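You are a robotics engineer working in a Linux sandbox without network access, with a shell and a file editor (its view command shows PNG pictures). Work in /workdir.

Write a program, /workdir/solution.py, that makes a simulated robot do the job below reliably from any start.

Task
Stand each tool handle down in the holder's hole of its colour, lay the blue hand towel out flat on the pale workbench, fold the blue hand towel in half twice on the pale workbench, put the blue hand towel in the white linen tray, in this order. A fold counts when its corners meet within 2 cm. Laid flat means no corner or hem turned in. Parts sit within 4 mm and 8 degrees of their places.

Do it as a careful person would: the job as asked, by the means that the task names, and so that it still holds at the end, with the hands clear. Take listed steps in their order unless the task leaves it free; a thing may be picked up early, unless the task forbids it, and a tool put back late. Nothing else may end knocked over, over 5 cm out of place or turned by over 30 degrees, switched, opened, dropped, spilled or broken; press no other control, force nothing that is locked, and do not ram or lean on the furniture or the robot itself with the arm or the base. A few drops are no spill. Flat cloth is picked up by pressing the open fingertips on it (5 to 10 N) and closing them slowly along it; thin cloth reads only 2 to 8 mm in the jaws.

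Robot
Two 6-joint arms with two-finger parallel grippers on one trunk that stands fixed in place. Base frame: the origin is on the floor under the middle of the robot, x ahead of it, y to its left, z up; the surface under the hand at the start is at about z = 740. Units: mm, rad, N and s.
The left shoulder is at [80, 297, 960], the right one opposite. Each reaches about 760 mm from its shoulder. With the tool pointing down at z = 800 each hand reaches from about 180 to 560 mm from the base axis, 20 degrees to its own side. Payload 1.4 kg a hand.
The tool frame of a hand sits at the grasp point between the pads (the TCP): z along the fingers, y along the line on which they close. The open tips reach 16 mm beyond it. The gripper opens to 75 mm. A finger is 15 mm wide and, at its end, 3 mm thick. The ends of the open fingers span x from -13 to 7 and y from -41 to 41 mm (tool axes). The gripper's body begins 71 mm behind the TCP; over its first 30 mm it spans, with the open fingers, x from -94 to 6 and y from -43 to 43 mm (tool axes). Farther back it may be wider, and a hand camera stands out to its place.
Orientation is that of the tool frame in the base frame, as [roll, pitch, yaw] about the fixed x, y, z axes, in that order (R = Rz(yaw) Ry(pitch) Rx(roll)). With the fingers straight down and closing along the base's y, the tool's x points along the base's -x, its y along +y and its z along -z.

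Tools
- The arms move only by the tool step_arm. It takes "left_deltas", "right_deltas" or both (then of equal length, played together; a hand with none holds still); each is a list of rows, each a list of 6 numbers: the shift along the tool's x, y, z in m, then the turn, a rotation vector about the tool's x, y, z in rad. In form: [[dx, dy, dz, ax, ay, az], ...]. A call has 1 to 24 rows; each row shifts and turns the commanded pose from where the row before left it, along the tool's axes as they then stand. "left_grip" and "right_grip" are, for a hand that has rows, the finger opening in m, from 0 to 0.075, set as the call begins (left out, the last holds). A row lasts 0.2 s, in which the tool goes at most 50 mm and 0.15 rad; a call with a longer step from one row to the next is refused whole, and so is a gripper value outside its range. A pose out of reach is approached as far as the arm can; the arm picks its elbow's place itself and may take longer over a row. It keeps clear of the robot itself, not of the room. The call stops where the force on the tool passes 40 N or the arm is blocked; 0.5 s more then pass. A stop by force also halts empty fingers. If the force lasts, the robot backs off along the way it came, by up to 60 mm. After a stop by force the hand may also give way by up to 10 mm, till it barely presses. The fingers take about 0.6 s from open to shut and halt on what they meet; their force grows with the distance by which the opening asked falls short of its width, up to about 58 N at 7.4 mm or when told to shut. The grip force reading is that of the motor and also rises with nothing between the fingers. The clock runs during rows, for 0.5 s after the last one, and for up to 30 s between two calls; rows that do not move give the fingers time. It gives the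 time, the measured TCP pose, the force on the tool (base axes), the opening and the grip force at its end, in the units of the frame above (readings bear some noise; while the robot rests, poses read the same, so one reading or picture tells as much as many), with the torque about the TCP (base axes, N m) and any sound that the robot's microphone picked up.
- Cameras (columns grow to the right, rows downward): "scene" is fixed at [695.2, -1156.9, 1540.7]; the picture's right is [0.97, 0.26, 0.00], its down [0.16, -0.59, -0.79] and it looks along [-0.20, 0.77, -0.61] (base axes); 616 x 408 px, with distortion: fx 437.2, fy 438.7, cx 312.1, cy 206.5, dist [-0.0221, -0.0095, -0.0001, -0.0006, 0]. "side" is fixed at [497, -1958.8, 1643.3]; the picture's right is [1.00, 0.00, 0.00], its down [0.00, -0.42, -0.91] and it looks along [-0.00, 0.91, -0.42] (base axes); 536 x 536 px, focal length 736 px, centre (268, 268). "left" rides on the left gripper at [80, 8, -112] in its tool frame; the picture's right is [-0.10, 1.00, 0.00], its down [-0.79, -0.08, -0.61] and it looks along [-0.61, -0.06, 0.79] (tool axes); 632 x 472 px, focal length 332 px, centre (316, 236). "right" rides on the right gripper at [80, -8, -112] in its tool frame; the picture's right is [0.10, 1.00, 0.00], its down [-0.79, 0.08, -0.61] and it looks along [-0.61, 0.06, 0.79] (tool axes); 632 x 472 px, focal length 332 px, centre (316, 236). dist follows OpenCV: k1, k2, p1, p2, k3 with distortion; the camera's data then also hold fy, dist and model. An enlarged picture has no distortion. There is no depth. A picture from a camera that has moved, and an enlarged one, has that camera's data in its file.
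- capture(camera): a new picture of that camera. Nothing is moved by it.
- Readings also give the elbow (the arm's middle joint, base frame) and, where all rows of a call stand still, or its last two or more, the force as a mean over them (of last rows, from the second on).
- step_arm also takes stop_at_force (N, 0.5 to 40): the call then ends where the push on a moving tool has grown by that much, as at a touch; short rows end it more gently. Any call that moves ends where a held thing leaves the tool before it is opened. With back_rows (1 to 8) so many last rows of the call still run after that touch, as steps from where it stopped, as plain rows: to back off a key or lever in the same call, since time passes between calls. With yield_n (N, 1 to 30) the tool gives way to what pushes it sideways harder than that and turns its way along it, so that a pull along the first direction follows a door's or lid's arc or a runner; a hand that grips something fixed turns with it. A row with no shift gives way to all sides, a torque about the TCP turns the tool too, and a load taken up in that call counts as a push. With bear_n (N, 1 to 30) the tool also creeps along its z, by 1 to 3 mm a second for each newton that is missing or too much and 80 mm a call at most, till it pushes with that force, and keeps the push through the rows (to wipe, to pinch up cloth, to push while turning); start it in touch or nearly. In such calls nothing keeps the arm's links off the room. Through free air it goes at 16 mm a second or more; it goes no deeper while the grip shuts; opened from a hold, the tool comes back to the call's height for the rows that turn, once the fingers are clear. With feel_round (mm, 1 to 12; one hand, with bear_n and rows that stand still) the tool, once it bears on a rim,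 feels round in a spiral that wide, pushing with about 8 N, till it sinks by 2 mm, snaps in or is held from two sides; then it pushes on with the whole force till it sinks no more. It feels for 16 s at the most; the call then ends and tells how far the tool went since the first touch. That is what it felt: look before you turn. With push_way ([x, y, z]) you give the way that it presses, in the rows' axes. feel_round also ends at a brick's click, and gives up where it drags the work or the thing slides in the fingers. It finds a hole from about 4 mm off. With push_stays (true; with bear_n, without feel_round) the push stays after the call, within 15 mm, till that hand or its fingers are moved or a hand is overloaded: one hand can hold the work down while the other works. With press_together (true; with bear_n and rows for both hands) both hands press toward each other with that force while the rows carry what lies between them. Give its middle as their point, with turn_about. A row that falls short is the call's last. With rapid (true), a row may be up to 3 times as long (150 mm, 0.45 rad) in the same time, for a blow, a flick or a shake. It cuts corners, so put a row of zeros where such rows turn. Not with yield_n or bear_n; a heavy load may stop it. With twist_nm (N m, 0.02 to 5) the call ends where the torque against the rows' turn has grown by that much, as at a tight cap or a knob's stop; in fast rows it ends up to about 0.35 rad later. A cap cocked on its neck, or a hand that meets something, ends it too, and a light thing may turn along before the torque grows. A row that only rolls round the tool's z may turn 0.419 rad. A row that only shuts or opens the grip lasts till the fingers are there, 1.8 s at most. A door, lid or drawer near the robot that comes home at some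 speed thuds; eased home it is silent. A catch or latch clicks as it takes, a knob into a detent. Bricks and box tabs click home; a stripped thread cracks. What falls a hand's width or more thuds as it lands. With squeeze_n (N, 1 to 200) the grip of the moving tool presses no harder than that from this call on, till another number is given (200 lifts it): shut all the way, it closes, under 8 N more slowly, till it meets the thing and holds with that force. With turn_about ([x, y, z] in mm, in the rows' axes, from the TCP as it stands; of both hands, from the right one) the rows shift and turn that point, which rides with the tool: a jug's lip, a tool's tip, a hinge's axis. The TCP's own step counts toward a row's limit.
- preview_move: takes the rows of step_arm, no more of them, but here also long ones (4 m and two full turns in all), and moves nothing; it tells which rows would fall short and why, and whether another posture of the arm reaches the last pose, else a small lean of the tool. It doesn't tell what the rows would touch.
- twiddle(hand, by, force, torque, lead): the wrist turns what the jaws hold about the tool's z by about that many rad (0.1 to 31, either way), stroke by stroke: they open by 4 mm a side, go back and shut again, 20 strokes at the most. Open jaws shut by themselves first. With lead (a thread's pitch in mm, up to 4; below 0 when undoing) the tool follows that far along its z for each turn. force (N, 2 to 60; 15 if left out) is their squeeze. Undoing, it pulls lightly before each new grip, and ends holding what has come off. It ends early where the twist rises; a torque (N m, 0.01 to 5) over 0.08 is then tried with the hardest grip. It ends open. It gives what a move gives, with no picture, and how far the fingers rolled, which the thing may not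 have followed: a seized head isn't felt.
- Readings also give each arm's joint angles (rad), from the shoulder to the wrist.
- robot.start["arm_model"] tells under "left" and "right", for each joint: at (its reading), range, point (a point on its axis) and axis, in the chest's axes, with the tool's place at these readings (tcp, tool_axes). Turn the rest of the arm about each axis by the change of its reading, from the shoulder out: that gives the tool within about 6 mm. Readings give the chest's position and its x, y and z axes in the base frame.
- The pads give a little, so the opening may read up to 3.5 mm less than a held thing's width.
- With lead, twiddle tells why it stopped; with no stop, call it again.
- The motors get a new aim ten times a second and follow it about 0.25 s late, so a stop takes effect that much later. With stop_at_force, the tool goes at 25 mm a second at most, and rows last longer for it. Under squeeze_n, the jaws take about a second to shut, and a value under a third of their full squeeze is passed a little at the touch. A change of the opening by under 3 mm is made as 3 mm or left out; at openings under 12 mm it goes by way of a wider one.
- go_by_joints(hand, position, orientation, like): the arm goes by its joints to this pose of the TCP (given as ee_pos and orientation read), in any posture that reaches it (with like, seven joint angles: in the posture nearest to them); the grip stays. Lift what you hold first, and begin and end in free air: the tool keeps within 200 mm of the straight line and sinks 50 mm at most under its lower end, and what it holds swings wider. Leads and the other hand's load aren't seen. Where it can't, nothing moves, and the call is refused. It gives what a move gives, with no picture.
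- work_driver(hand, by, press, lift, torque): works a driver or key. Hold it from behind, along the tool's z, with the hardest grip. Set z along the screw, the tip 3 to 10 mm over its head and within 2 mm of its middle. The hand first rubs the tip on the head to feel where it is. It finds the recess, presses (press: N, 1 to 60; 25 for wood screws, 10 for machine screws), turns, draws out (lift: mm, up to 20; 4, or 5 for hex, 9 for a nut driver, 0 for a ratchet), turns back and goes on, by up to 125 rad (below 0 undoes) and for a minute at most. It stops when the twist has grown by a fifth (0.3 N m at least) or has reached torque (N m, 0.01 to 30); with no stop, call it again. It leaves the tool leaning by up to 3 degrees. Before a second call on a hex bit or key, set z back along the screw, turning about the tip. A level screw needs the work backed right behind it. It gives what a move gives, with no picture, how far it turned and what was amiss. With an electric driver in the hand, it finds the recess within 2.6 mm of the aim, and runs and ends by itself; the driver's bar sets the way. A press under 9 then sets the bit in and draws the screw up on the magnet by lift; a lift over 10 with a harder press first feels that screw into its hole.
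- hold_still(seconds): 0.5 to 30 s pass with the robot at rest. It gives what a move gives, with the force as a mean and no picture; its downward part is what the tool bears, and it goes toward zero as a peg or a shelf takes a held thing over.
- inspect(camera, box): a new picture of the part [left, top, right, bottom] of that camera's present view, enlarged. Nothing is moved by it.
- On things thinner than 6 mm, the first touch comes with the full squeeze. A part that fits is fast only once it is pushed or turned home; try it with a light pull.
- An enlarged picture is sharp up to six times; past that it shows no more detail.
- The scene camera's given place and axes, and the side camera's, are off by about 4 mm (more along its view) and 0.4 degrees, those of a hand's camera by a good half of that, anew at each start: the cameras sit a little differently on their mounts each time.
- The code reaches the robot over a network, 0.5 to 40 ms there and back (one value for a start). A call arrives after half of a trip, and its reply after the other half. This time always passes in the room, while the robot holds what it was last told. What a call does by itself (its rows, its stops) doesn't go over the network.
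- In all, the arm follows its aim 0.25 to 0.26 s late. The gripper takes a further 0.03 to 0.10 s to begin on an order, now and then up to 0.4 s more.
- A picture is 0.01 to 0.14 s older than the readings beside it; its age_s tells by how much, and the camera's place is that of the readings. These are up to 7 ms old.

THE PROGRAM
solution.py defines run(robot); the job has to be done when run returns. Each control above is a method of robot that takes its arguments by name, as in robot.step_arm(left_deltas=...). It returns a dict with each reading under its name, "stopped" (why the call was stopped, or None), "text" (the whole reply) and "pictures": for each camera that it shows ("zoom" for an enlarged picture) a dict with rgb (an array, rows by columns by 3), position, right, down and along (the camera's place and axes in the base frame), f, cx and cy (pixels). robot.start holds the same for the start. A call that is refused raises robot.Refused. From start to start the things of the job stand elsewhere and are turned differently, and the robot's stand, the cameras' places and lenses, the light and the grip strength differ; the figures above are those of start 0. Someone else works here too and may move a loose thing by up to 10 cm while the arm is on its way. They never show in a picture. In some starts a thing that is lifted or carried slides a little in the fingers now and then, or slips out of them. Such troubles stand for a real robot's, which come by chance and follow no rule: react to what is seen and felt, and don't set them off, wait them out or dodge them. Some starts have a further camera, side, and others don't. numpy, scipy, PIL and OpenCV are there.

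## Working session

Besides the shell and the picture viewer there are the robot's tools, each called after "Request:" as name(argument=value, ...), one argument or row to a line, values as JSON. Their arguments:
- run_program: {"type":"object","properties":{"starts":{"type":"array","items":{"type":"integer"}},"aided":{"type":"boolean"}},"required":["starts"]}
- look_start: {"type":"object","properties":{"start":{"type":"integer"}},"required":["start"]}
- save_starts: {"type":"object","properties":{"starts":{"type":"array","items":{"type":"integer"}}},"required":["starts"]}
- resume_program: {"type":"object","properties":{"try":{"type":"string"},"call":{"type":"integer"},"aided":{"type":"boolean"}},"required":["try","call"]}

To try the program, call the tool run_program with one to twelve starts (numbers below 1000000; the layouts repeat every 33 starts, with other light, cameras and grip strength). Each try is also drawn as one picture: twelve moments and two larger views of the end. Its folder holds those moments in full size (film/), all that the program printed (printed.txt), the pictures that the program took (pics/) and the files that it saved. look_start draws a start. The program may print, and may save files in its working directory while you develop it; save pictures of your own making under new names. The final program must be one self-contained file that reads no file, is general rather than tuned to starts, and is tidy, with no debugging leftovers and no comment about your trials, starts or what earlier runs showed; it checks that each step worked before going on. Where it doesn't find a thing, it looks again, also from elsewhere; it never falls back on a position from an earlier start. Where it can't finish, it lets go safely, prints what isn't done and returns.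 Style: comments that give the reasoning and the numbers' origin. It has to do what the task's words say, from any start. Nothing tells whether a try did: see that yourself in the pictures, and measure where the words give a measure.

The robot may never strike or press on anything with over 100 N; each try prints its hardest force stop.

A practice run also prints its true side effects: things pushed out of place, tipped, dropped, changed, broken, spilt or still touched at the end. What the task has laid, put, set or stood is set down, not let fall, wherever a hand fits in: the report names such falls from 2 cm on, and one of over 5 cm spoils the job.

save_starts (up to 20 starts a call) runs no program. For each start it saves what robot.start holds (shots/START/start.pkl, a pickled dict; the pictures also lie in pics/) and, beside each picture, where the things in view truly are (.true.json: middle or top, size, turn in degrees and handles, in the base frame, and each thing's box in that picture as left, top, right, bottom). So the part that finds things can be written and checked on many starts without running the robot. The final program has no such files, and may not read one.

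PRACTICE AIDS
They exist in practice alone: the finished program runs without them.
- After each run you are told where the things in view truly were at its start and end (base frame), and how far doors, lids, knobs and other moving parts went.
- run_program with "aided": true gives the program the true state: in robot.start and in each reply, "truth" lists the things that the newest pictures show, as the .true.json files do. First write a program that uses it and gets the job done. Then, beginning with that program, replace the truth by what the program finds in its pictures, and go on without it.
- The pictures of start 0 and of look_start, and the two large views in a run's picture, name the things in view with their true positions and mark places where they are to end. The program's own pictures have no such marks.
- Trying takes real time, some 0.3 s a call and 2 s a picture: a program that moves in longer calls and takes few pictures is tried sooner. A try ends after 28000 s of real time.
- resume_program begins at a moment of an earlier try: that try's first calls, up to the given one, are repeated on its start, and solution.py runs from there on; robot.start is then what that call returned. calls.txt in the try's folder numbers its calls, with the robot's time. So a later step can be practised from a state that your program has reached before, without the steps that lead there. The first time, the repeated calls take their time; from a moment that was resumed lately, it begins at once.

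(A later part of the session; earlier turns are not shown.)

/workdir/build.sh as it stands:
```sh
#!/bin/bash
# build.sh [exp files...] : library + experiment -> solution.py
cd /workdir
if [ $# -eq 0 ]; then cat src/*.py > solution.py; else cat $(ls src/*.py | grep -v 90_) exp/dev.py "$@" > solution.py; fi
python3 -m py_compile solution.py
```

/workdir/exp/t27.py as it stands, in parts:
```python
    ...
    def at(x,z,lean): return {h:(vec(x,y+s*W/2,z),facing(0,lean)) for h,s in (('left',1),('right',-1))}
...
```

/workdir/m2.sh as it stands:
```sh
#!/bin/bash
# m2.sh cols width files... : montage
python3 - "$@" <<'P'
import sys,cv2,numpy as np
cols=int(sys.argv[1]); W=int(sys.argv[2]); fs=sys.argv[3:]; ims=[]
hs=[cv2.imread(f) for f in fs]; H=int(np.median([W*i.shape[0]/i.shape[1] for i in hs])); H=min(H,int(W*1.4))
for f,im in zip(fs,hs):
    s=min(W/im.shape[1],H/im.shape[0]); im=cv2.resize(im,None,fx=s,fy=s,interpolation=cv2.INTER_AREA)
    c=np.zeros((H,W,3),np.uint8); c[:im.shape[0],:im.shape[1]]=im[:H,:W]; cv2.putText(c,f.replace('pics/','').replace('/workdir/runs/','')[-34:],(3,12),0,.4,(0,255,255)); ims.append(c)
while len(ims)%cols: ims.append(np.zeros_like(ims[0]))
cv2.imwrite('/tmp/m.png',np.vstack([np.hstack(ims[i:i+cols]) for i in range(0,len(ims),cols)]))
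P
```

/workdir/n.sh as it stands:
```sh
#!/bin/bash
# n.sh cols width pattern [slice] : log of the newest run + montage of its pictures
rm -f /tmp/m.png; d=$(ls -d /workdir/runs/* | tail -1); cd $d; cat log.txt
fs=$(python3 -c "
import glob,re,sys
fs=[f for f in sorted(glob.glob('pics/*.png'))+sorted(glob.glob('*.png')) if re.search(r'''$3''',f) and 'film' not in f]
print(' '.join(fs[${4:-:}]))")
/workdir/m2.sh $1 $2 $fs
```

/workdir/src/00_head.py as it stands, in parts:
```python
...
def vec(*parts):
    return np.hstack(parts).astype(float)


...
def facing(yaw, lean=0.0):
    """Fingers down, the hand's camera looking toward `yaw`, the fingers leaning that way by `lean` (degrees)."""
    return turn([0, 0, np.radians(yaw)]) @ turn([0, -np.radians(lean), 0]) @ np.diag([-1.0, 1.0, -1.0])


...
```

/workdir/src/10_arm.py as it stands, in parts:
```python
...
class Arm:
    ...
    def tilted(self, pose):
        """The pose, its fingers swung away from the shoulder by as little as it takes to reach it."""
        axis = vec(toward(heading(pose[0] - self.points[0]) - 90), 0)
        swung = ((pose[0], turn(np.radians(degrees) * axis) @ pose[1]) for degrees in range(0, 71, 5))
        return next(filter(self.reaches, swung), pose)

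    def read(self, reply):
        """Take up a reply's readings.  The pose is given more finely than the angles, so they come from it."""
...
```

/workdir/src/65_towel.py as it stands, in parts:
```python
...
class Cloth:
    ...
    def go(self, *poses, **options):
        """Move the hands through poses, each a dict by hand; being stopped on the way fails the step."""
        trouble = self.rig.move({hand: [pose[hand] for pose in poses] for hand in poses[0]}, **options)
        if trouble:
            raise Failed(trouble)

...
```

```bash
cd /workdir; cat src/60_towel_sight.py src/65_towel.py
```

```text
# ---------------------------------------------------------------- seeing the towel

CLOTH = BENCH + 2.0     # top of one layer of the towel
TABLE = Grid((120, -760), (860, 480), 1.0)
# Sizes measured in pictures.
TOWEL = vec(475, 296)
TRAY, TRAY_RIM, TRAY_FLOOR = vec(320, 225), BENCH + 30, BENCH + 4


def bluish(rgb):
    """The towel has 1.6 times as much blue as red, wood 0.6 and white or grey things at most 1.1.
    Its blurred border is taken up to where it is half wood."""
    red, green, blue = channels(rgb)
    return grown((blue > 1.25 * red) & (blue > 1.04 * green), 2) & (blue > 0.95 * red)


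def blackish(rgb):
    """The robot's own dark grey."""
    return (rgb.max(axis=2) < 75) & (np.ptp(rgb, axis=2) < 12)


def silhouette(views, colour, grid, z):
    """Which cells of the level plane z have that colour, and which are seen at all.  What stands up covers too
    much in a slanting view, never too little: so one view of something else there decides."""
    inside, outside = np.zeros(grid.shape, bool), np.zeros(grid.shape, bool)
    places = grid.places().astype(np.float32)
    for view in views:
        mask = colour(view.rgb)
        seen = view.plan_mask(grid, z, ~grown(shrunk(blackish(view.rgb) & ~mask, 2), 4))
        seen &= np.linalg.norm(places - view.position[:2].astype(np.float32), axis=2) < 1.9 * (view.position[2] - z)
        mask = view.plan_mask(grid, z, mask)
        inside |= seen & mask
        outside |= seen & ~mask
    return inside & ~outside, inside | outside


def bench_edge(views, limit):
    """The x of the bench's near edge: there the floor's yellow gives way to paler wood, all along y up to `limit`."""
    grid = Grid((BEAM.half[1], limit - 550), (400, limit), 1.5)
    rises = []
    for view in views:
        plan, seen = view.plan(grid)
        seen &= woody(plan)
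        tint = np.log((plan[..., 2] + 8.0) / (plan[..., 0] + 8.0))
        rises.append(np.where(seen[4:] & seen[:-4], np.clip(tint[4:] - tint[:-4], -0.15, 0.15), 0).sum(axis=1))
    return grid.low[0] + grid.step * (np.argmax(ndimage.gaussian_filter1d(sum(rises), 1.5)) + 2)


def find_tray(views):
    """The large white rectangle on the bench, or None."""
    grid = Grid((120, -860), (860, 480), 2.0)
    white = silhouette(views, whitish, grid, TRAY_RIM)[0]
    for patch in patches(grown(shrunk(shrunk(grown(white, 3), 3), 8), 8), 0.3 * TRAY.prod() / grid.step ** 2):
        middle, size, degrees = cv2.minAreaRect(grid.place(outline(patch)).astype(np.float32))
        if np.abs(sorted(size) - TRAY[::-1]).max() < 25:
            return Box(middle, wrap(2 * (degrees + (90 if size[1] > size[0] else 0))) / 2, *TRAY, TRAY_RIM)
    return None


def rim(mask, grid):
    """The outline of a mask as points 1 mm apart, anticlockwise."""
    points = ndimage.gaussian_filter1d(grid.place(outline(mask)), 1.5 / grid.step, axis=0, mode="wrap")
    if cv2.contourArea(points.astype(np.float32), oriented=True) < 0:
        points = points[::-1]
    points = np.vstack([points, points[:1]])
    along = np.r_[0, np.cumsum(np.linalg.norm(np.diff(points, axis=0), axis=1))]
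    return np.column_stack([np.interp(np.arange(along[-1]), along, points[:, k]) for k in range(2)])


class Corner:
    """A place where the outline juts out."""

    def __init__(self, points, index):
        self.index = index
        self.point = points[index]
        around = np.roll(points, -index, axis=0)
        (a, self.ahead, rough_a), (b, self.behind, rough_b) = fit_line(around[5:36]), fit_line(around[:-36:-1][4:])
        self.angle = np.degrees(np.arctan2(cross(self.ahead, self.behind), self.ahead @ self.behind)) % 360
        self.inward = toward(heading(self.ahead) + self.angle / 2)
        # The towel's own corner is square and sharp, with straight hems; a fold's is blunt or round.
        apex = a + self.ahead * cross(b - a, self.behind) / max(cross(self.ahead, self.behind), 0.1)
        self.flaw = abs(self.angle - 90) / 20 + max(norm(apex - self.point) - 2, 0) / 3 + (rough_a + rough_b) / 2
        if self.flaw < 1:
            self.point = apex


def corners_of(points):
    """The corners along an outline."""
    ahead, behind = np.roll(points, -22, axis=0) - points, np.roll(points, 22, axis=0) - points
    angle = np.degrees(np.arctan2(cross(ahead, behind), (ahead * behind).sum(axis=1))) % 360
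    sharpest = (angle == ndimage.minimum_filter1d(angle, 51, mode="wrap")) & (angle < 140)
    return [Corner(points, index) for index in np.flatnonzero(sharpest)]


class Towel:
    """The towel as it lies, from views of it."""

    def __init__(self, views, grid=TABLE, z=CLOTH):
        blue, seen = silhouette(views, bluish, grid, z)
        # Gaps between the views count as towel where it lies all round them.
        found = patches(blue | (~seen & shrunk(grown(blue, 12 / grid.step), 12 / grid.step)), 2000 / grid.step ** 2)
        if not found:
            raise Failed("the towel is not in sight")
        self.grid, self.mask = grid, ndimage.binary_fill_holes(found[0])
        self.area = self.mask.sum() * grid.step ** 2
        self.rim = rim(self.mask, grid)
        self.middle = grid.places()[self.mask].mean(axis=0)
        self.corners = corners_of(self.rim)

    def covers(self, places):
        return self.grid.sample(self.mask, places)

    def rectangle(self):
        """The rectangle that most of the outline follows, and how far the outline strays from it at worst."""
        middle, size, degrees = cv2.minAreaRect(self.rim.astype(np.float32))
        box = Box(middle, wrap(2 * (degrees + (90 if size[1] > size[0] else 0))) / 2, max(size), min(size), CLOTH)

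        def strays(x):
            return Box(x[:2], *x[2:], CLOTH).distance(self.rim)

        x = optimize.least_squares(strays, vec(box.middle, box.yaw, 2 * box.half), loss="cauchy", f_scale=3).x
        return Box(x[:2], *x[2:], CLOTH), np.abs(strays(x)).max()


# ---------------------------------------------------------------- handling the towel

# Where the left hand goes to look at the towel: x, offset from the middle of the free strip, z, yaw, lean.
# The right hand goes to the mirrored places.
TOWEL_LOOKOUTS = [(320, 190, 965, -80, -10), (290, 140, 990, -8, 0), (480, 140, 1000, -15, 27)]
SPAN = 36.0             # the fingers gather this much cloth into a pleat; a smaller one slips out
INSET = 10.0            # from a hem to the middle of the fingers, whose ends are 15 mm wide


def on_cloth(place, yaw, lean):
    """The pose whose fingertips touch flat cloth at that place."""
    rotation = facing(yaw, lean)
    return vec(place, CLOTH + 7 * abs(np.sin(np.radians(lean)))) - TIP * rotation[:, 2], rotation


def lifted(poses, height):
    return {hand: raised(pose, height) for hand, pose in poses.items()}


class Cloth:
    """What the hands can do with cloth on the free strip of bench between the tool board and the tray."""

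    def __init__(self, rig, views, things):
        self.rig, self.arms = rig, rig.arms
        self.things = things                        # what the hands have to keep clear of, the holder first
        self.limit = things[0].middle[1] - 105      # the board reaches this far from the holder's middle
        self.edge = bench_edge(views, self.limit - 20)
        self.tray = find_tray(views)
        self.y = self.limit - 50 - TOWEL[1] / 2     # the middle of the strip

    def go(self, *poses, **options):
        """Move the hands through poses, each a dict by hand; being stopped on the way fails the step."""
        trouble = self.rig.move({hand: [pose[hand] for pose in poses] for hand in poses[0]}, **options)
        if trouble:
            raise Failed(trouble)

    def abreast(self, x, z, lean, width, yaw=0.0):
        """Both hands side by side over the strip, turned in by `yaw`."""
        return {hand: (vec(x, self.y + arm.side * width / 2, z), facing(-arm.side * yaw, lean))
                for hand, arm in self.arms.items()}

    def clear(self, poses, opening=SPAN):
        """Whether the hands reach these poses and touch neither each other nor anything on the bench."""
        boxes = self.things + [BEAM] + ([self.tray] if self.tray else [])
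        return (all(self.arms[hand].reaches(pose) and clear_of(boxes, pose, opening, 6) for hand, pose in poses.items())
                and (len(poses) == 1 or apart(poses, opening) > 25))

    def survey(self):
        self.views = []
        for x, aside, z, yaw, lean in TOWEL_LOOKOUTS:
            poses = self.abreast(x, z, lean, 2 * aside, -yaw)
            self.go({hand: self.arms[hand].eased(pose) for hand, pose in poses.items()}, grips=dict.fromkeys(HANDS, 75))
            self.views += [self.rig.look(hand) for hand in HANDS]
        return Towel(self.views)

    def touching(self, hand, place, yaw):
        """A pose for a pinch at that place, as upright as reach and room allow; or None."""
        poses = ({hand: on_cloth(place, yaw, lean)} for lean in (0, 10, -10, 20, -18, 30, -26, 40))
        return next((pose[hand] for pose in poses if self.clear(pose) and self.clear(lifted(pose, 50))), None)

    def pinch(self, poses, span=SPAN, force=7):
        """Press the open fingertips on the cloth, close them by steps and lift.  Returns the hands that hold it."""
        self.go(lifted(poses, 50), grips=dict.fromkeys(poses, span))
        self.go(lifted(poses, 12), speed=90)
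        self.rig.settle(lifted(poses, 12), 2.0)
        self.go(lifted(poses, 2), speed=50)
        self.rig.still(poses, 5, bear_n=force)
        for share in (0.67, 0.35, 0):
            self.rig.still(poses, 3, grips=dict.fromkeys(poses, share * span), bear_n=force)
        # The pressing has left the command some 20 mm too deep, so the first lift is straight up.
        for _ in range(2):
            if not self.rig.move(lifted(poses, 50), speed=90):
                break
        return [hand for hand in poses if self.arms[hand].opening > 1.4]

    def release(self, hands, span=SPAN):
        self.rig.still(hands, 3, grips=dict.fromkeys(hands, span))
        self.go({hand: raised(self.rig.pose(hand), 60) for hand in hands}, speed=90)

    def stretch(self, held, width):
        """Move the hands apart till they trail their command: the hem between them is taut.  `held` gives their
        poses for a width.  Returns the width."""
        for width in np.arange(width, TOWEL[1], 12):
            self.go(held(width), speed=60)
            reached = norm(self.rig.pose("left")[0] - self.rig.pose("right")[0])
            if reached < width - 11:
                break
        return reached

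    def shake_out(self):
        """With a corner of a short side in each hand: let the towel hang, swing it out and lay it down."""
        width = TOWEL[1] - 2 * SPAN - 20
        # Higher up the fingers have to point ahead; the less they do, the straighter the towel hangs.
        self.go(self.abreast(330, 950, 15, width, 15), self.abreast(420, 1235, 65, width, 15), speed=170)
        width = self.stretch(lambda width: self.abreast(420, 1235, 65, width, 15), width + 12)

        def at(x, z, lean, yaw=15):
            return self.abreast(x, z, lean, width, yaw)

        far = max(x for x in range(450, int(self.edge + 420), 5) if self.clear(at(x + 12, 1205, 75)))
        self.go(at(far - 320, 1200, 65), speed=150)
        self.rig.still(HANDS, 6)
        # The hanging towel is a pendulum with a period of a second.  The hands go ahead for half of that, and
        # down when it has swung out; so its hem lands far out and no longer moving ahead, which would tuck it in.
        swing = [at(far - 220, 1205, 75), at(far - 95, 1208, 75), at(far, 1205, 75),
                 at(far, 1125, 75), at(far, 1020, 59), at(far - 30, 970, 49)]
        trouble = self.rig.follow({hand: [poses[hand] for poses in swing] for hand in HANDS}, rapid=True)
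        if trouble:
            raise Failed(trouble)
        # Dragging straightens it.  Leaning back at the end holds the near hem off the bench.
        near = self.edge + 50
        self.go(at(near + 110, 850, -15, 0), speed=150)
        self.go(at(near + 4, 780, -35, 0), at(near, 759, -25, 0), speed=80)
        # The pinch is undone as it was made, on the bench: the outer fingers smooth the corners out.
        self.rig.still(HANDS, 3, bear_n=4)
        rows = {f"{hand}_deltas": [[0, arm.side * SPAN / 12000, 0, 0, 0, 0]] * 2 for hand, arm in self.arms.items()}
        for opening in (0.4 * SPAN, 0.7 * SPAN, SPAN):
            self.rig.call("step_arm", **rows, left_grip=opening / 1000, right_grip=opening / 1000, bear_n=4)
        for arm in self.arms.values():
            arm.command = arm.q.copy()
        self.go({hand: raised(self.rig.pose(hand), 60) for hand in HANDS}, speed=90)

    def carried(self, poses, middle, yaw, z):
        """The hands' poses moved as one: to that middle and height, and the left toward `yaw` from the right."""
        left, right = (poses[hand][0] for hand in HANDS)
        spin = turn([0, 0, np.radians(yaw - heading(left - right))])
        return {hand: self.arms[hand].tilted((vec(middle + (spin @ (point - (left + right) / 2))[:2], z), spin @ rotation))
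                for hand, (point, rotation) in poses.items()}

    def plan_fold(self, ends, half, landings):
        """A fold about the line between two points on opposite hems: taken up there, the two halves hang side by
        side, and are laid down together.  `landings` lists where the middle of the folded towel may come, and the
        heading toward its open side.  Returns the poses for the pinch, the hang and the laying."""
        for (middle, trailing), order, flips, lean in itertools.product(
                landings, (1, -1), itertools.product((0, 180), repeat=2), (0, 12, 24)):
            left, right = ends[::order]
            yaw = heading(left - right)
            if abs(wrap(yaw - 90)) > 75:
                continue
            pinch = {hand: on_cloth(place, inward + flip, -lean / 2 if flip else lean)
                     for hand, place, inward, flip in zip(HANDS, (left, right), (yaw + 180, yaw), flips)}
            if not self.clear(pinch):
                continue
            way, top = toward(trailing), BENCH + half + 45
            path = [self.carried(pinch, (left + right) / 2, yaw, top)] + [
                self.carried(pinch, middle + along * way, trailing + 90, z)
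                for along, z in ((half / 2, top), (half / 2, top - 25), (half / 2 - 45, top - 60), (25 - half / 2, BENCH + 50),
                                 (8 - half / 2, BENCH + 24))]
            if all(map(self.clear, path)) and self.rig.allows(lifted(pinch, 50), pinch, *path):
                return pinch, path
        raise Failed("the hands can't get at the towel to fold it")
```

```bash
cd /workdir; cat exp/dev.py exp/snap.py exp/scoop.py exp/fold0.py exp/t27.py exp/t20.py exp/t25.py
```

```text
import pickle, time, os, copy
np.set_printoptions(precision=1,suppress=True,linewidth=200)
def dump(name,obj): pickle.dump(obj,open(name+'.pkl','wb'))
class Spy:
    """counts calls and keeps the newest truth"""
    def __init__(s,robot,n=0): s._r=robot; s.n=n; s.start=robot.start; s.Refused=robot.Refused; s.truth={}; s.last=robot.start; s._t(robot.start)
    def _t(s,r):
        for t in r.get('truth') or []: s.truth[t['name']]=t
    def __getattr__(s,name):
        def f(**kw):
            s.n+=1; r=getattr(s._r,name)(**kw); s._t(r)
            if 'clock' in r: s.last=r
            if r.get('stopped') or 'out of reach' in r['text']: log('   !',s.n,[l[-170:] for l in extra(r)])
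            return r
        return f
def extra(r): return [l for l in r['text'].split('\n') if not l.startswith(('left_','right_','chest','clock')) and 'joints allow' not in l]
def checkpoint(rig,name,more=None):
    dump('cp_'+name,(rig.robot.n,{h:dict(a.__dict__) for h,a in rig.arms.items()},rig.gripper,(more,rig.gains,'v2'))); log('CHECKPOINT',name,'call',rig.robot.n,'clock',rig.robot.last['clock'])
def restore(robot,path):
    n,arms,gr,more=pickle.load(open('/workdir/runs/'+path+'.pkl','rb'))
    rig=Rig.__new__(Rig); rig.robot=Spy(robot,n); rig.gripper=gr; rig.arms={}
    for h,d in arms.items(): a=Arm.__new__(Arm); a.__dict__.update(d); rig.arms[h]=a
    if isinstance(more,tuple) and more[-1]=='v2': more,rig.gains,_=more
    else: rig.gains={h:48/np.mean(pickle.load(open('/workdir/shots/%s/start.pkl'%path.split('start')[1].split('/')[0],'rb'))['pictures'][h]['rgb'][-70:-5,200:450,:3],axis=(0,1)) for h in HANDS}
    for h,a in rig.arms.items():
        if not hasattr(a,'picture'): a.picture=pickle.load(open('/workdir/shots/%s/start.pkl'%path.split('start')[1].split('/')[0],'rb'))['pictures'][h]
    rig.more=more
    return rig
def scene(rig,centre=(380,-30,800),half=330,cam='scene'):
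    p=SC.get(cam)
    if p is None: p=SC[cam]=rig.call('capture',camera=cam)['pictures'][cam]
    v=View(p,(p['position'],camera_axes(p))); c=v.project(centre); r=half*v.f/norm(vec(centre)-v.position); h,w=v.rgb.shape[:2]
    box=[max(0,c[0]-r),max(0,c[1]-r*h/w),min(w,c[0]+r),min(h,c[1]+r*h/w)]
    return rig.call('inspect',camera=cam,box=[int(b) for b in box])['pictures']['zoom']
SC={}
def tow(rig,msg=''):
    t=rig.robot.truth.get('blue hand towel',{}); print('  [',rig.robot.n,msg,'] towel',t.get('own_corners'),'open',t.get('lies_open'),'top',t.get('top_z'),{k:v for k,v in t.items() if k not in('name','centre','corners','top_z','own_corners','lies_open','box')})
    return np.array(t.get('own_corners',[]))
def state(rig,h,msg=''):
    a=rig.arms[h]; r=rig.robot.last; print('  [',rig.robot.n,msg,']',h,a.pose[0],'F',a.force,'open',a.opening,r[h+'_grip_force'],'lag',(a.command-a.q)*1000,extra(r))
def dist(c): print('   edges',[round(norm(c[k]-c[(k+1)%4])) for k in range(4)],'diag',round(norm(c[0]-c[2])),round(norm(c[1]-c[3])))
def pinch0(rig,spots,width=36,z=762,steps=(24,12,0),n=7):
    hs=list(spots)
    up={h:(vec(p,820),R) for h,(p,R) in spots.items()}
    rig.move(up,grips={h:width for h in hs}); rig.settle(up,2.5)
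    rig.move({h:(vec(p,z),R) for h,(p,R) in spots.items()},speed=80)
    rig.still(hs,8,bear_n=n)
    for h in hs: state(rig,h,'bear')
    for w in steps:
        rig.still(hs,4,grips={h:w for h in hs},bear_n=n)
    for h in hs: state(rig,h,'closed')
def restore2(robot,path,n):
    rig=restore(robot,path); rig.robot.n=n
    for a in rig.arms.values(): a.read(robot.start); a.command=a.q.copy()
    return rig
def survey0(rig,name,y=-70):
    views=[]
    for l,r in (((270,1000,5),(350,1020,20)),((430,1060,30),(330,940,-12))):
        rig.move({'left':(vec(l[0],y+135,l[1]),facing(-8,l[2])),'right':(vec(r[0],y-135,r[1]),facing(8,r[2]))},grips={'left':75,'right':75})
        views+=[rig.look(h) for h in HANDS]
    ch=Chart(views); im=ch.rgb.copy(); m=patches(ch.blue)[0]
    cv2.drawContours(im,[outline(m).astype(int)],-1,(255,255,0),1)
    c=tow(rig,name)
    if len(c):
        dist(c)
        for k,p in enumerate(c): u=tuple(map(int,TABLE.pixel(p))); cv2.circle(im,u,4,(255,0,0),1); cv2.putText(im,str(k+1),u,0,.5,(255,255,255))
    print('   area',m.sum()); cv2.imwrite(f'chart_{name}.png',im[:700,400:1000,::-1]); dump('views_'+name,[v.__dict__ for v in views])
    return ch,c
def two(x,z,lean,w=250,y=-70,yaw=20): return {'left':(vec(x,y+w/2,z),facing(-yaw,lean)),'right':(vec(x,y-w/2,z),facing(yaw,lean))}
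def ways(*ps): return {h:[p[h] for p in ps] for h in HANDS}
def seq(pts,ns):
    out={h:[] for h in HANDS}
    for a,b,n in zip(pts,pts[1:],ns):
        for h in HANDS: out[h]+=[between(a[h],b[h],(i+1)/n) for i in range(n)]
    return out
def stretch(rig,x,z,lean,w,y=-70,yaw=20):
    for k in range(10):
        rig.move(two(x,z,lean,w,y,yaw),speed=60)
        got=rig.pose('left')[0][1]-rig.pose('right')[0][1]
        print('   w',w,'got',round(got),[rig.arms[h].force for h in HANDS])
        if got<w-12: return got
        w+=12
    return got
def near_corner(rig,h,p,yaw,name=None):
    pose=(vec(p+35*toward(yaw),850),facing(yaw)); rig.move({h:pose},grips={h:75}); v=rig.look(h)
    g=Grid(p-110,p+110,0.5); ch=Chart([v],g); m=patches(ch.blue)[0]
    cs=corners_of(rim(m,g)); c=min(cs,key=lambda c:norm(c.point-p))
    print('   corner',c.point,'angle',round(c.angle),'inward',round(heading(c.inward)),'flaw',round(c.flaw,2))
    return c
def pinch1(rig,spots,width=28,steps=(19,12,0),n=7,lift=45,look=False):
    hs=list(spots)
    at=lambda z:{h:(vec(p,z),R) for h,(p,R) in spots.items()}
    rig.move(at(800),grips={h:width for h in hs})
    rig.move(at(770),speed=80); rig.settle(at(770),3); rig.move(at(761),speed=50)
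    rig.still(hs,6,bear_n=n)
    print('   at',[rig.pose(h)[0]-vec(spots[h][0],0) for h in hs])
    if look: [rig.look(h) for h in hs]
    for w in steps: rig.still(hs,3,grips={h:w for h in hs},bear_n=n)
    rig.move({h:raised(rig.pose(h),lift) for h in hs},speed=90)
    for h in hs: state(rig,h,'lifted')
    if look: [rig.look(h) for h in hs]
    assert all(rig.arms[h].opening>1 for h in hs)
def start_no():
    import re
    m=re.search(r'start(\d+)',os.getcwd()); return int(m.group(1)) if m else -1

class Chart:
    def __init__(self, views, grid=TABLE, z=CLOTH):
        self.grid = grid
        self.rgb = np.zeros(grid.shape + (3,), np.uint8)
        best = np.full(grid.shape, np.inf, np.float32)
        places = grid.places().astype(np.float32)
        for view in views:
            plan, seen = view.plan(grid, z)
            seen &= view.plan_mask(grid, z, ~grown(shrunk(blackish(view.rgb) & ~bluish(view.rgb), 2), 4))
            height = view.position[2] - z
            slope = np.linalg.norm(places - view.position[:2].astype(np.float32), axis=2) / height
            blur = height * (1 + slope ** 2)
            better = seen & (slope < 1.9) & (blur < best)
            self.rgb[better], best[better] = plan[better], blur[better]
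        self.blue,self.seen=silhouette(views,bluish,grid,z)

def log(*a):
    with open('log.txt','a') as f: print(*a,file=f)
def run(robot):
    import traceback
    try: main(robot)
    except Exception as e: print('EXC',repr(e)[:200],[(f.name,f.lineno) for f in traceback.extract_tb(e.__traceback__)][1:])
def keep(w): return {k:(v.__dict__ if isinstance(v,Box) else [b.__dict__ for b in v] if k=='things' else v) for k,v in w.__dict__.items() if k not in('rig','arms','views','towel')}
def as_box(d): b=Box.__new__(Box); b.__dict__.update(d); return b
def revive(robot,path):
    rig=restore(robot,path); w=Cloth.__new__(Cloth); d=dict(rig.more); d['things']=[as_box(b) for b in d['things']]
    if d.get('tray'): d['tray']=as_box(d['tray'])
    w.__dict__.update(d); w.rig=rig; w.arms=rig.arms; return rig,w
def load_views(path,gains=1):
    out=[]
    for d in pickle.load(open(path if path.startswith(('/','runs')) else '/workdir/runs/'+path+'.pkl','rb')):
        v=View.__new__(View); v.__dict__.update(d); out.append(v)
    return out
def save_chart(w,name,extra=()):
    ch=Chart(w.views); im=ch.rgb.copy(); T=Towel(w.views)
    cv2.drawContours(im,[outline(T.mask).astype(int)],-1,(255,255,0),1)
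    t=w.rig.robot.truth.get('blue hand towel',{}); c=np.array(t.get('own_corners',[]))
    for k,p in enumerate(c): u=tuple(map(int,TABLE.pixel(p))); cv2.circle(im,u,4,(255,0,0),1); cv2.putText(im,str(k+1),u,0,.5,(255,255,255))
    y=int(w.y+760); cv2.imwrite(f'chart_{name}.png',im[20:660,y-230:y+230,::-1]); dump('views_'+name,[v.__dict__ for v in w.views])
    b,s=T.rectangle()
    log('  ',name,w.rig.robot.n,'open',t.get('lies_open'),'top',t.get('top_z'),'rect',b.middle,round(b.yaw),2*b.half,'stray',round(s),'area',T.area, 'edges',[round(norm(c[k]-c[(k+1)%4])) for k in range(len(c))])
def corners(rig,msg,cam=None):
    if cam: scene(rig,(550,-50,950),420,cam)
    else: rig.look('left')
    t=rig.robot.truth['blue hand towel']; log('  ',rig.robot.n,msg,[rig.pose(h)[0].round().tolist() for h in HANDS],[[int(v) for v in c] for c in t['own_corners']],t['lies_open'],'top',t['top_z'])
def prev(rig,h,pose):
    a=rig.arms[h]
    try: q=a.solve(pose)
    except OutOfReach: return 'no ik'
    r=rig.robot._r.preview_move(**{h+'_deltas':[a.row(a.command,q).tolist()]}); rig.robot.n+=1; return r['text'][:200]
def hem(w,h,p,inward):
    T=Towel([w.rig.look(h)],Grid(p-80,p+80,0.5)); s=np.arange(-70,70,.5)
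    pts=p+s[:,None]*toward(inward); return pts[np.argmax(T.covers(pts))]
def snap(rig,h,name):
    im=rig.look(h).rgb[110:260,190:440].copy(); cv2.putText(im,name,(2,12),0,.42,(255,0,0)); SN.append(im)
SN=[]
def sheet(cols):
    ims=SN+[np.zeros_like(SN[0])]*(-len(SN)%cols); cv2.imwrite('sheet.png',np.vstack([np.hstack(ims[i:i+cols]) for i in range(0,len(ims),cols)])[...,::-1])
def scooping(place, inward, yaw, roll, opening, lean=0):
    """outer fingertip on the bench at place"""
    R=turn(np.radians(roll)*vec(toward(inward-90),0))@facing(yaw,lean)
    out=R[:,1]*(-1 if R[:2,1]@toward(inward)>0 else 1)
    return vec(place,BENCH+7*abs(np.sin(np.radians(lean)))+3*np.sin(np.radians(max(roll,0))))-TIP*R[:,2]-out*opening/2,R
def scoop(w,spots,steps,watch=None,force=5,lean=0,looks=(),lift=70):
    """spots: hand -> (hem point, inward, yaw); steps: (outer finger past the hem, opening, roll)"""
    rig=w.rig
    def at(along,opening,roll): return {h:scooping(p+along*toward(i),i,yaw,roll,opening,lean) for h,(p,i,yaw) in spots.items()}
    P=at(*steps[0])
    w.go(lifted(P,50),grips=dict.fromkeys(P,steps[0][1])); w.go(lifted(P,12),speed=90); rig.settle(lifted(P,12),2.0); w.go(lifted(P,2),speed=50)
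    rig.still(P,5,bear_n=force); log('  at',[(rig.pose(h)[0]-P[h][0]) for h in P])
    for k,s in enumerate(steps[1:]):
        Q=at(*s); rows={}
        for h in P:
            d=Q[h][0]-P[h][0]; d[:2]+=0.6*(P[h][0]-rig.pose(h)[0])[:2]
            rows[f'{h}_deltas']=[list(vec(P[h][1].T@d/3000,rotvec(P[h][1].T@Q[h][1])/3))]*3
        rig.call('step_arm',**rows,**{f'{h}_grip':s[1]/1000 for h in P},bear_n=force); P=Q
        log('  ',s,[(rig.pose(h)[0]-P[h][0],w.arms[h].opening,w.arms[h].force) for h in P])
        if watch and k+1 in looks: watch()
    for h in P: w.arms[h].command=w.arms[h].q.copy()
    for _ in range(2):
        if not rig.move(lifted(P,lift+25),speed=90): break
    if watch: watch()
    log('  held',[w.arms[h].opening for h in P],[(rig.pose(h)[0]-P[h][0]) for h in P]); return P
def zoom(rig,p,half=70): scene(rig,vec(p[:2],765),half)
def pinch_try(self, poses, spans, force=7, ok=(1.4,10),lift=50):
    todo=dict(poses); rig=self.rig
    self.go(lifted(poses, 50), grips=dict.fromkeys(poses, spans[0]))
    for span in spans:
        self.go(lifted(todo, 12), speed=90, grips=dict.fromkeys(todo, span))
        rig.settle(lifted(todo, 12), 2.0)
        self.go(lifted(todo, 2), speed=50)
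        rig.still(todo, 5, bear_n=force)
        for k,share in enumerate((0.67,0.35,0)):
            rig.still(todo, 3, grips=dict.fromkeys(todo, share * span), bear_n=force)
        log('  span',span,[(h,rig.pose(h)[0]-poses[h][0],self.arms[h].opening) for h in todo]); [rig.look(h) for h in todo]
        good={h:p for h,p in todo.items() if ok[0]<self.arms[h].opening<ok[1]}
        todo={h:p for h,p in todo.items() if h not in good}
        if not todo: break
        for share in (0.35,0.67,1): rig.still(todo, 3, grips=dict.fromkeys(todo, share * span), bear_n=force)
        rig.move(lifted(todo,35),speed=90)
    for _ in range(2):
        if not rig.move(lifted(poses, lift), speed=90):
            break
    return [hand for hand in poses if self.arms[hand].opening > 1.4]
def look_corners(w,name):
    T=w.survey(); save_chart(w,name); c=np.array(w.rig.robot.truth['blue hand towel']['own_corners']); log(c.tolist())
    checkpoint(w.rig,name,keep(w)); return T
def do_fold(w,ends,half,landings,spans):
    t=time.time(); pinch,path=w.plan_fold(ends,half,landings); log('planned',time.time()-t,[[(p[h][0].round().tolist(),round(heading(-p[h][1][:,0])),round(np.degrees(np.arccos(-p[h][1][2,2])))) for h in HANDS] for p in (pinch,path[1],path[-1])])
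    held=pinch_try(w,pinch,spans); log(held,[a.opening for a in w.arms.values()]); assert len(held)==2
    w.go(*path[:2],speed=130); w.rig.still(HANDS,5); corners(w.rig,'hang'); scene(w.rig,path[1]['right'][0]-60*UP,200); log([a.opening for a in w.arms.values()])
    w.go(*path[2:],speed=110); corners(w.rig,'down'); scene(w.rig,path[-1]['right'][0],200); w.release(HANDS,spans[0])
def main(robot):
    rig,w=revive(robot,'034_start198/cp_f1'); b=Towel(load_views('034_start198/views_f1')).rectangle()[0]
    spots={'left':(b.middle+b.half[1]*b.axes[1],b.yaw-90,b.yaw),'right':(b.middle-b.half[1]*b.axes[1],b.yaw+90,b.yaw)}
    w.go({h:raised(scooping(p-6*toward(i),i,y,3,56,10),60) for h,(p,i,y) in spots.items()},grips=dict.fromkeys(HANDS,75))
    spots={h:(hem(w,h,p,i),i,y) for h,(p,i,y) in spots.items()}
    P=scoop(w,spots,[(-6,56,3.5),(3,38,3.5),(12,20,4),(17,10,4),(22,0,4)],None,8,10,lift=40)
    for h in HANDS: snap(rig,h,h)
    W=norm(P['left'][0]-P['right'][0]); y=-90
    def at(x,z,lean): return {h:(vec(x,y+s*W/2,z),facing(0,lean)) for h,s in (('left',1),('right',-1))}
    w.go(lifted(P,165),speed=110); w.go(at(520,925,20),speed=110); checkpoint(rig,'hang',keep(w)|{'W':W})
    for lean,drag,zend in ((0,120,775),(25,120,772),(45,120,768),(45,170,775)):
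        x0=320
        w.go(at(x0+110+drag,915,max(lean,30)),speed=110); rig.still(HANDS,3); corners(rig,'hang')
        w.go(at(x0+110+drag,890,max(lean,30)),at(x0+75+drag*.8,845,max(lean,20)),at(x0+drag*.5,zend+12,lean),at(x0,zend,lean),speed=90); corners(rig,f'down {lean} {drag}'); log([a.opening for a in w.arms.values()]); scene(rig,(x0+50,-120,760),170)
        if drag==170: break
        w.go(at(x0+80,915,lean),speed=110)
    rig.still(HANDS,3,grips=dict.fromkeys(HANDS,30)); w.go(at(x0-35,zend+30,lean),at(x0-35,zend+80,lean),speed=80); corners(rig,'free'); scene(rig,(x0+50,-120,760),170)
    T=w.survey(); save_chart(w,'f2'); checkpoint(rig,'f2',keep(w))
def pinch_look(self, poses, span=SPAN, force=7):
    self.go(lifted(poses, 50), grips=dict.fromkeys(poses, span))
    self.go(lifted(poses, 12), speed=90)
    self.rig.settle(lifted(poses, 12), 2.0)
    self.go(lifted(poses, 2), speed=50)
    self.rig.still(poses, 5, bear_n=force)
    log('  at',[(self.rig.pose(h)[0]-poses[h][0]) for h in poses]); [self.rig.look(h) for h in poses]
    for k,share in enumerate((0.75,0.5,0.25,0)):
        self.rig.still(poses, 3, grips=dict.fromkeys(poses, share * span), bear_n=force)
        log('  share',share,[(self.rig.pose(h)[0]-poses[h][0],self.arms[h].opening,self.arms[h].force) for h in poses])
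        if k in(1,3): [self.rig.look(h) for h in poses]
    for _ in range(2):
        if not self.rig.move(lifted(poses, 50), speed=90):
            break
    [self.rig.look(h) for h in poses]
    return [hand for hand in poses if self.arms[hand].opening > 1.4]
def look_corners(w,name):
    T=w.survey(); save_chart(w,name); c=np.array(w.rig.robot.truth['blue hand towel']['own_corners']); log(c.tolist())
    checkpoint(w.rig,name,keep(w)); return T
def do_fold(w,ends,half,landings,span=SPAN):
    t=time.time(); pinch,path=w.plan_fold(ends,half,landings); log('planned',time.time()-t,[[(p[h][0].round().tolist(),round(heading(-p[h][1][:,0])),round(np.degrees(np.arccos(-p[h][1][2,2])))) for h in HANDS] for p in (pinch,path[1],path[-1])])
    held=pinch_look(w,pinch,span); log(held,[a.opening for a in w.arms.values()]); assert len(held)==2
    w.go(*path[:2],speed=130); w.rig.still(HANDS,5); corners(w.rig,'hang','scene')
    w.go(*path[2:],speed=110); corners(w.rig,'down','scene'); w.release(HANDS,span)
def main(robot):
    rig,w=revive(robot,'027_start198/cp_p1'); b=Towel(load_views('027_start198/views_1')).rectangle()[0]; corners(rig,'start')
    log(b.middle,b.yaw,b.half)
    ends=[b.middle+s*(b.half[1]-16)*b.axes[1] for s in (1,-1)]
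    do_fold(w,ends,237,[(vec(w.edge+205,w.limit-205-d),a) for a in (45,-45,35,-35) for d in (0,30)],50)
    b=look_corners(w,'f1').rectangle()[0]
def spread_of(rig):
    c=np.array(rig.robot.truth['blue hand towel']['own_corners']); return round(max(norm(a-b) for a in c for b in c))
def main(robot):
    rig,w=revive(robot,'034_start198/cp_f1'); rig.robot.n=138
    for a in rig.arms.values(): a.read(robot.start); a.command=a.q.copy()
    def at(x,z,roll): return {h:(vec(x,y,z),turn([0,-np.radians(roll),0])@facing(yaw,12)) for h,y,yaw in (('left',13,-90),('right',-191,90))}
    for roll,drag,zend in ((0,90,772),(45,90,765),(45,170,765),(60,90,760)):
        x0=350; 
        w.go(at(x0+110+drag,905,max(roll,30)),speed=110); rig.still(HANDS,3); corners(rig,'hang')
        w.go(at(x0+110+drag,880,max(roll,30)),at(x0+75+drag*.8,840,max(roll,20)),at(x0+drag*.5,zend+12,roll),at(x0,zend,roll),speed=90); corners(rig,f'down {roll} {drag}'); log(spread_of(rig)); scene(rig,(x0+50,-190,760),110)
        if roll==60: break
        w.go(at(x0+80,905,roll),speed=110)
    rig.still(HANDS,3,grips=dict.fromkeys(HANDS,20)); w.go(at(x0-35,zend+30,roll),at(x0-35,zend+80,roll),speed=80); corners(rig,'free'); scene(rig,(x0+50,-190,760),110)
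    T=w.survey(); save_chart(w,'f2'); checkpoint(rig,'f2',keep(w))
```

```bash
cd /workdir; cat src/20_view.py src/45_room.py exp/t17.py
```

```text
# ---------------------------------------------------------------- pictures

def camera_axes(picture):
    return np.array([picture["right"], picture["down"], picture["along"]]).T


class View:
    """A picture without distortion, and the true pose of its camera."""

    def __init__(self, picture, pose, hidden=None, gains=1.0):
        self.rgb = np.clip(picture["rgb"][..., :3] * gains, 0, 255).astype(np.uint8)
        self.f = picture["f"]
        self.centre = vec(picture["cx"], picture["cy"]) - 0.5      # pixel centres lie at whole numbers here
        self.position, self.axes = pose
        self.hidden = np.zeros(self.rgb.shape[:2], bool) if hidden is None else hidden

    def project(self, points):
        local = (np.asarray(points, float) - self.position) @ self.axes
        return self.f * local[..., :2] / np.maximum(local[..., 2:], 1e-3) + self.centre

    def rays(self, pixels):
        flat = (np.asarray(pixels, float) - self.centre) / self.f
        return np.concatenate([flat, np.ones(flat.shape[:-1] + (1,))], -1) @ self.axes.T

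    def at_height(self, pixels, z):
        rays = self.rays(pixels)
        return self.position + rays * (z - self.position[2]) / np.minimum(rays[..., 2:], -1e-3)

    def plan(self, grid, z=BENCH, image=None):
        """The picture as if it lay in the level plane z, on the grid; and which cells it shows."""
        to_camera = self.axes.T @ np.column_stack([[0, grid.step, 0], [grid.step, 0, 0], vec(grid.low, z) - self.position])
        mapping = np.array([[self.f, 0, self.centre[0]], [0, self.f, self.centre[1]], [0, 0, 1]]) @ to_camera
        size = grid.shape[::-1]
        plan = cv2.warpPerspective(self.rgb if image is None else image, mapping, size,
                                   flags=cv2.INTER_LINEAR | cv2.WARP_INVERSE_MAP, borderMode=cv2.BORDER_REPLICATE)
        shown = np.pad(~self.hidden[2:-2, 2:-2], 2).astype(np.uint8)
        seen = cv2.warpPerspective(shown, mapping, size, flags=cv2.INTER_NEAREST | cv2.WARP_INVERSE_MAP) > 0
        depth = to_camera[2, 0] * np.arange(size[0]) + to_camera[2, 1] * np.arange(size[1])[:, None] + to_camera[2, 2]
        return plan, seen & (depth > 1)

    def plan_mask(self, grid, z, mask):
        plan, seen = self.plan(grid, z, mask.astype(np.uint8) * 255)
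        return (plan > 127) & seen


class Grid:
    """Cells on a level plane; rows run along x, columns along y."""

    def __init__(self, low, high, step):
        self.low, self.step = vec(low)[:2], step
        self.shape = tuple(int(n) for n in np.ceil((vec(high)[:2] - self.low) / step))

    def place(self, pixels):
        """From (column, row) to (x, y)."""
        return self.low + self.step * np.asarray(pixels, float)[..., ::-1]

    def pixel(self, places):
        return ((np.asarray(places, float)[..., :2] - self.low) / self.step)[..., ::-1]

    def sample(self, image, places):
        cells = np.clip(np.rint(self.pixel(places)[..., ::-1]).astype(int), 0, np.array(self.shape) - 1)
        return image[cells[..., 0], cells[..., 1]]

    def places(self):
        return self.low + self.step * np.moveaxis(np.indices(self.shape), 0, -1)


def disc(radius):
    return cv2.getStructuringElement(cv2.MORPH_ELLIPSE, (2 * int(radius) + 1,) * 2)


def grown(mask, radius):
    return cv2.dilate(mask.astype(np.uint8), disc(radius)) > 0


def shrunk(mask, radius):
    return cv2.erode(mask.astype(np.uint8), disc(radius)) > 0


def patches(mask, least=1):
    """The connected parts of a mask with at least so many cells, largest first."""
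    count, labels, stats, _ = cv2.connectedComponentsWithStats(mask.astype(np.uint8))
    order = sorted(range(1, count), key=lambda k: -stats[k, cv2.CC_STAT_AREA])
    return [labels == k for k in order if stats[k, cv2.CC_STAT_AREA] >= least]


def outline(mask):
    """The longest outer contour, as (column, row)."""
    contours = cv2.findContours(mask.astype(np.uint8), cv2.RETR_EXTERNAL, cv2.CHAIN_APPROX_NONE)[0]
    return max(contours, key=len)[:, 0].astype(float)



# ---------------------------------------------------------------- keeping clear of things

class Box:
    """A thing standing on the bench: its middle, the heading of its length, its size and the height of its top."""

    def __init__(self, middle, yaw, length, width, top):
        self.middle, self.yaw, self.half, self.top = vec(middle)[:2], yaw, vec(length, width) / 2, top
        self.axes = np.array([toward(yaw), toward(yaw + 90)])

    def distance(self, points):
        """In plan; negative inside."""
        return (np.abs((np.asarray(points)[..., :2] - self.middle) @ self.axes.T) - self.half).max(axis=-1)

    def corners(self):
        return self.middle + (self.half * [[1, 1], [-1, 1], [-1, -1], [1, -1]]) @ self.axes


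BEAM = Box((0, 0), 90, 900, 300, 885)       # the robot's own shoulder beam


def hand_points(pose, opening):
    """Points on the skin of a gripper.  A finger is a wedge, upright on the camera's side and slanting on the other."""
    finger = opening / 2
    # Slices across the tool's z: z, x from, x to, half the width.
    slices = np.array([(TIP, -10, 6, finger + 3), (-10, -35, 6, finger + 12), (-45, -94, 6, max(finger + 25, 43)),
                       (-100, -94, 6, 45), (-170, -80, -10, 35)])
    points = [vec(x0 + (x1 - x0) * u, half * v, z)
              for a, b in itertools.pairwise(slices) for z, x0, x1, half in np.linspace(a, b, 4)
              for u in np.linspace(0, 1, 5) for v in (-1, 0, 1)]
    camera = [vec(103 + dx, y, -130 + dz) for dx, dz in ((16, 0), (-16, 0), (0, 16), (0, -16)) for y in (-20, 20)]
    return pose[0] + np.array(points + camera) @ pose[1].T


def clear_of(boxes, pose, opening, margin=2.0):
    points = hand_points(pose, opening)
    return not any(np.any((box.distance(points) < margin) & (points[:, 2] < box.top + margin)) for box in boxes)


def apart(poses, opening):
    """The gap between the two grippers."""
    left, right = (hand_points(poses[hand], opening) for hand in HANDS)
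    return np.linalg.norm(left[:, None] - right, axis=2).min()
def closer(w,h,c,yaw):
    pose=w.arms[h].eased((vec(c.point+35*toward(yaw),860),facing(yaw,-15))); w.go({h:pose},grips={h:75})
    T=Towel([w.rig.look(h)],Grid(c.point-110,c.point+110,0.5))
    return min(T.corners,key=lambda k:norm(k.point-c.point))
def near_pair(T):
    cs=T.corners; n=len(T.rim)
    pairs=[(a.flaw+b.flaw+abs((b.index-a.index)%n-290)/30+(a.point[0]+b.point[0])/400,a,b) for a in cs for b in cs if a is not b]
    return min(pairs,key=lambda p:p[0])[1:]
def main(robot):
    t=time.time(); v=start_no()//33%6
    span,force,end,rel=[(36,7,0,1),(36,10,1,1),(44,7,1,0),(44,10,0,1),(36,7,1,2),(40,7,0,2)][v]; log('variant',span,force,end,rel)
    rig=Rig(Spy(robot)); views=calibrate(rig); checkpoint(rig,'cal'); dump('views_cal',[w.__dict__ for w in views])
    tw=Toolwork(rig,views); tw.find_holes(views); w=Towelwork(rig,views,tw.holder())
    for k in range(4):
        T=w.survey(); save_chart(w,str(k)); checkpoint(rig,f'p{k}',keep(w))
        if k==3: break
        a,b=near_pair(T); poses={}
        for h,c,s in (('left',a,1),('right',b,-1)):
            c=closer(w,h,c,heading(c.inward)+45*s); yaw=heading(c.inward)+45*s
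            p=c.point+9*toward(yaw)+(span/2+3)*toward(yaw-90*s)
            while p[0]<w.edge+16: p+=toward(yaw)
            poses[h]=w.touching(h,p,yaw,span)
        held=w.pinch(poses,span,force); log('   held',held,[w.arms[h].opening for h in HANDS],[rig.robot.last[h+'_grip_force'] for h in HANDS])
        if len(held)<2:
            rig.move({h:raised(poses[h],8) for h in HANDS}); rig.still(HANDS,3,grips=dict.fromkeys(HANDS,span)); rig.move({h:raised(poses[h],60) for h in HANDS}); continue
        W=296-2*span-20
        w.go(w.abreast(330,950,15,W,15),w.abreast(500,1245,80,W,15),speed=170)
        for W in np.arange(W+12,300,12):
            w.go(w.abreast(500,1245,80,W,15),speed=60); got=rig.pose('left')[0][1]-rig.pose('right')[0][1]
            if got<W-11: break
        W=got+2; A=lambda x,z,lean,yaw=0,more=0: w.abreast(x,z,lean,W+more,yaw); xn=w.edge+50
        x=max(x for x in range(600,int(xn+480),5) if all(w.arms[h].reaches(p) for h,p in A(x,1160,88,18).items())); log('   W',round(W),'x',x,'xn',xn)
        w.go(A(x,1160,88,18),speed=100); rig.still(HANDS,6); checkpoint(rig,f'hang{k}',keep(w)|{'W':W,'x':x})
        w.go(A(x,1135,85,18),A(x-90,1070,65,15),A(x-345,850,-15),speed=150)
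        if end==0: w.go(A(xn+12,780,-35),A(xn+8,759,-25),speed=80)
        else: w.go(A(xn+32,815,-35),A(xn+50,765,-35),A(xn+8,760,-25),speed=80)
        if rel==0: rig.still(HANDS,3,grips=dict.fromkeys(HANDS,span))
        else:
            rig.still(HANDS,3,bear_n=4)
            for o in (14,span*0.7,span):
                rows={f'{h}_deltas':[[0,w.arms[h].side*span/12000,0,0,0,0]]*2 for h in HANDS}
                rig.call('step_arm',**rows,left_grip=o/1000,right_grip=o/1000,bear_n=4)
            if rel==2:
                rows={f'{h}_deltas':[[0.004*0.9,w.arms[h].side*0.002,0.004*0.42,0,0,0]]*4 for h in HANDS}
                rig.call('step_arm',**rows,bear_n=4)
            for h in HANDS: w.arms[h].command=w.arms[h].q.copy()
        rig.move({h:raised(rig.pose(h),60) for h in HANDS},speed=90)
    log(time.time()-t)
```

```bash
cd /workdir; python3 - <<'E'
s=open('exp/t27.py').read()
s=s.replace("return {h:(vec(x,y+s*W/2,z),facing(0,lean)) for h,s in (('left',1),('right',-1))}","return {h:w.arms[h].tilted((vec(x,y+s*W/2,z),facing(0,lean))) for h,s in (('left',1),('right',-1))}")
s=s.replace("w.go(at(520,925,20),speed=110)","w.go(at(500,925,35),speed=110)").replace("x0=320","x0=300")
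open('exp/t27.py','w').write(s)
E
./build.sh exp/snap.py exp/scoop.py exp/t27.py
```

```text
(no output)
```

Request:
resume_program(
  try="034_start198",
  call=108,
  aided=true,
)

```text
start 198: the program ran to its end; ended at 172 s after 32 calls; force stops 0; side effects: kit towel is still touched; picture: runs/048_start198/film.png
truly, at the start (base frame, mm): clay tool holder middle [562.0, 240.0, 771.0], turned -90.0 degrees; red round brush middle [302.0, 245.0, 767.0], turned 135.0 degrees; blue flat brush middle [347.0, 246.0, 767.0], turned 135.0 degrees; green loop tool middle [392.0, 243.0, 767.0], turned 134.0 degrees; yellow ball tool middle [437.0, 245.0, 767.0], turned 139.0 degrees; black paddle tool middle [482.0, 244.0, 767.0], turned 137.0 degrees; blue hand towel middle [421.0, -159.0, 757.0], its own corners [[488.0, -135.0, 741.0], [516.0, -221.0, 789.0], [389.0, -273.0, 741.0], [226.0, -81.0, 734.0]], 35% lying open; pale workbench top [582.0, -150.0, 740.0], turned -90.0 degrees; kit tray top [469.0, -439.0, 744.0], turned -109.0 degrees; tool rest middle [392.0, 274.0, 757.0], turned -90.0 degrees; tool board middle [437.0, 240.0, 744.0], turned -90.0 degrees
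truly, at the end (base frame, mm): clay tool holder middle [562.0, 240.0, 771.0], turned -90.0 degrees; red round brush middle [302.0, 245.0, 767.0], turned 135.0 degrees; blue flat brush middle [347.0, 246.0, 767.0], turned 135.0 degrees; green loop tool middle [392.0, 243.0, 767.0], turned 134.0 degrees; yellow ball tool middle [437.0, 245.0, 767.0], turned 139.0 degrees; black paddle tool middle [482.0, 244.0, 767.0], turned 137.0 degrees; blue hand towel middle [379.0, -84.0, 750.0], its own corners [[463.0, -196.0, 742.0], [424.0, -185.0, 741.0], [429.0, -192.0, 741.0], [478.0, -194.0, 744.0]], 28% lying open; pale workbench top [582.0, -150.0, 740.0], turned -90.0 degrees; kit tray top [469.0, -439.0, 744.0], turned -109.0 degrees; tool board middle [437.0, 240.0, 744.0], turned -90.0 degrees; tool rest middle [392.0, 274.0, 757.0], turned -90.0 degrees; white linen tray middle [469.0, -439.0, 755.0], turned -109.0 degrees
EXC Failed('out of reach') [('main', 1525), ('go', 1204)]
```

```bash
cd /workdir; ./n.sh 3 480 'zoom|chart'
```

```text
  at [array([-0.2,  0.7, -0. ]), array([-1. , -0. ,  0.5])]
   (3, 38, 3.5) [(array([-2.2,  2.4, -0.6]), 37.8, array([-5.6,  4.9,  9.2])), (array([ 2. ,  0.6, -0. ]), 37.9, array([-4.5, -1.7,  7.2]))]
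   (12, 20, 4) [(array([ 5.1, -6. , -0.4]), 17.6, array([-1.5,  1.9,  7.3])), (array([-0.7,  4.2,  0. ]), 18.2, array([-4.4, -2.1,  9.5]))]
   (17, 10, 4) [(array([ 7.9, -8.9, -0.3]), 10.6, array([ 0.7, -1.3, 10. ])), (array([-2. ,  4.5,  0.5]), 9.0, array([-2.8, -1.1,  9.5]))]
   (22, 0, 4) [(array([ 8.5, -9.2,  0.4]), 3.4, array([ 1.1, -1.2, 11. ])), (array([-2.7,  4.9,  1. ]), 5.0, array([-4.5, -1.1, 10.5]))]
  held [3.2, 4.8] [array([ 2.4, -4.3, 45.8]), array([-15.7,   3. ,  33.3])]
CHECKPOINT hang call 128 clock 155.9
   131 hang [[524.0, -2.0, 912.0], [530.0, -180.0, 913.0]] [[576, -193, 810], [493, -194, 781], [500, -196, 783], [579, -192, 791]] 0.18 top 922.0
   133 down 0 120 [[303.0, 3.0, 785.0], [307.0, -178.0, 781.0]] [[448, -189, 742], [391, -175, 741], [399, -183, 741], [464, -188, 744]] 0.29 top 787.0
[3.2, 4.5]
   139 hang [[526.0, 1.0, 900.0], [529.0, -177.0, 918.0]] [[584, -199, 818], [529, -195, 784], [541, -198, 786], [593, -199, 801]] 0.18 top 923.0
   ! 140 ["left hand out of reach, approached as far as the arm can: row 19 (row 19: the arm would meet the robot's body; short by 10.0 mm and 0.0 rad)"]
```

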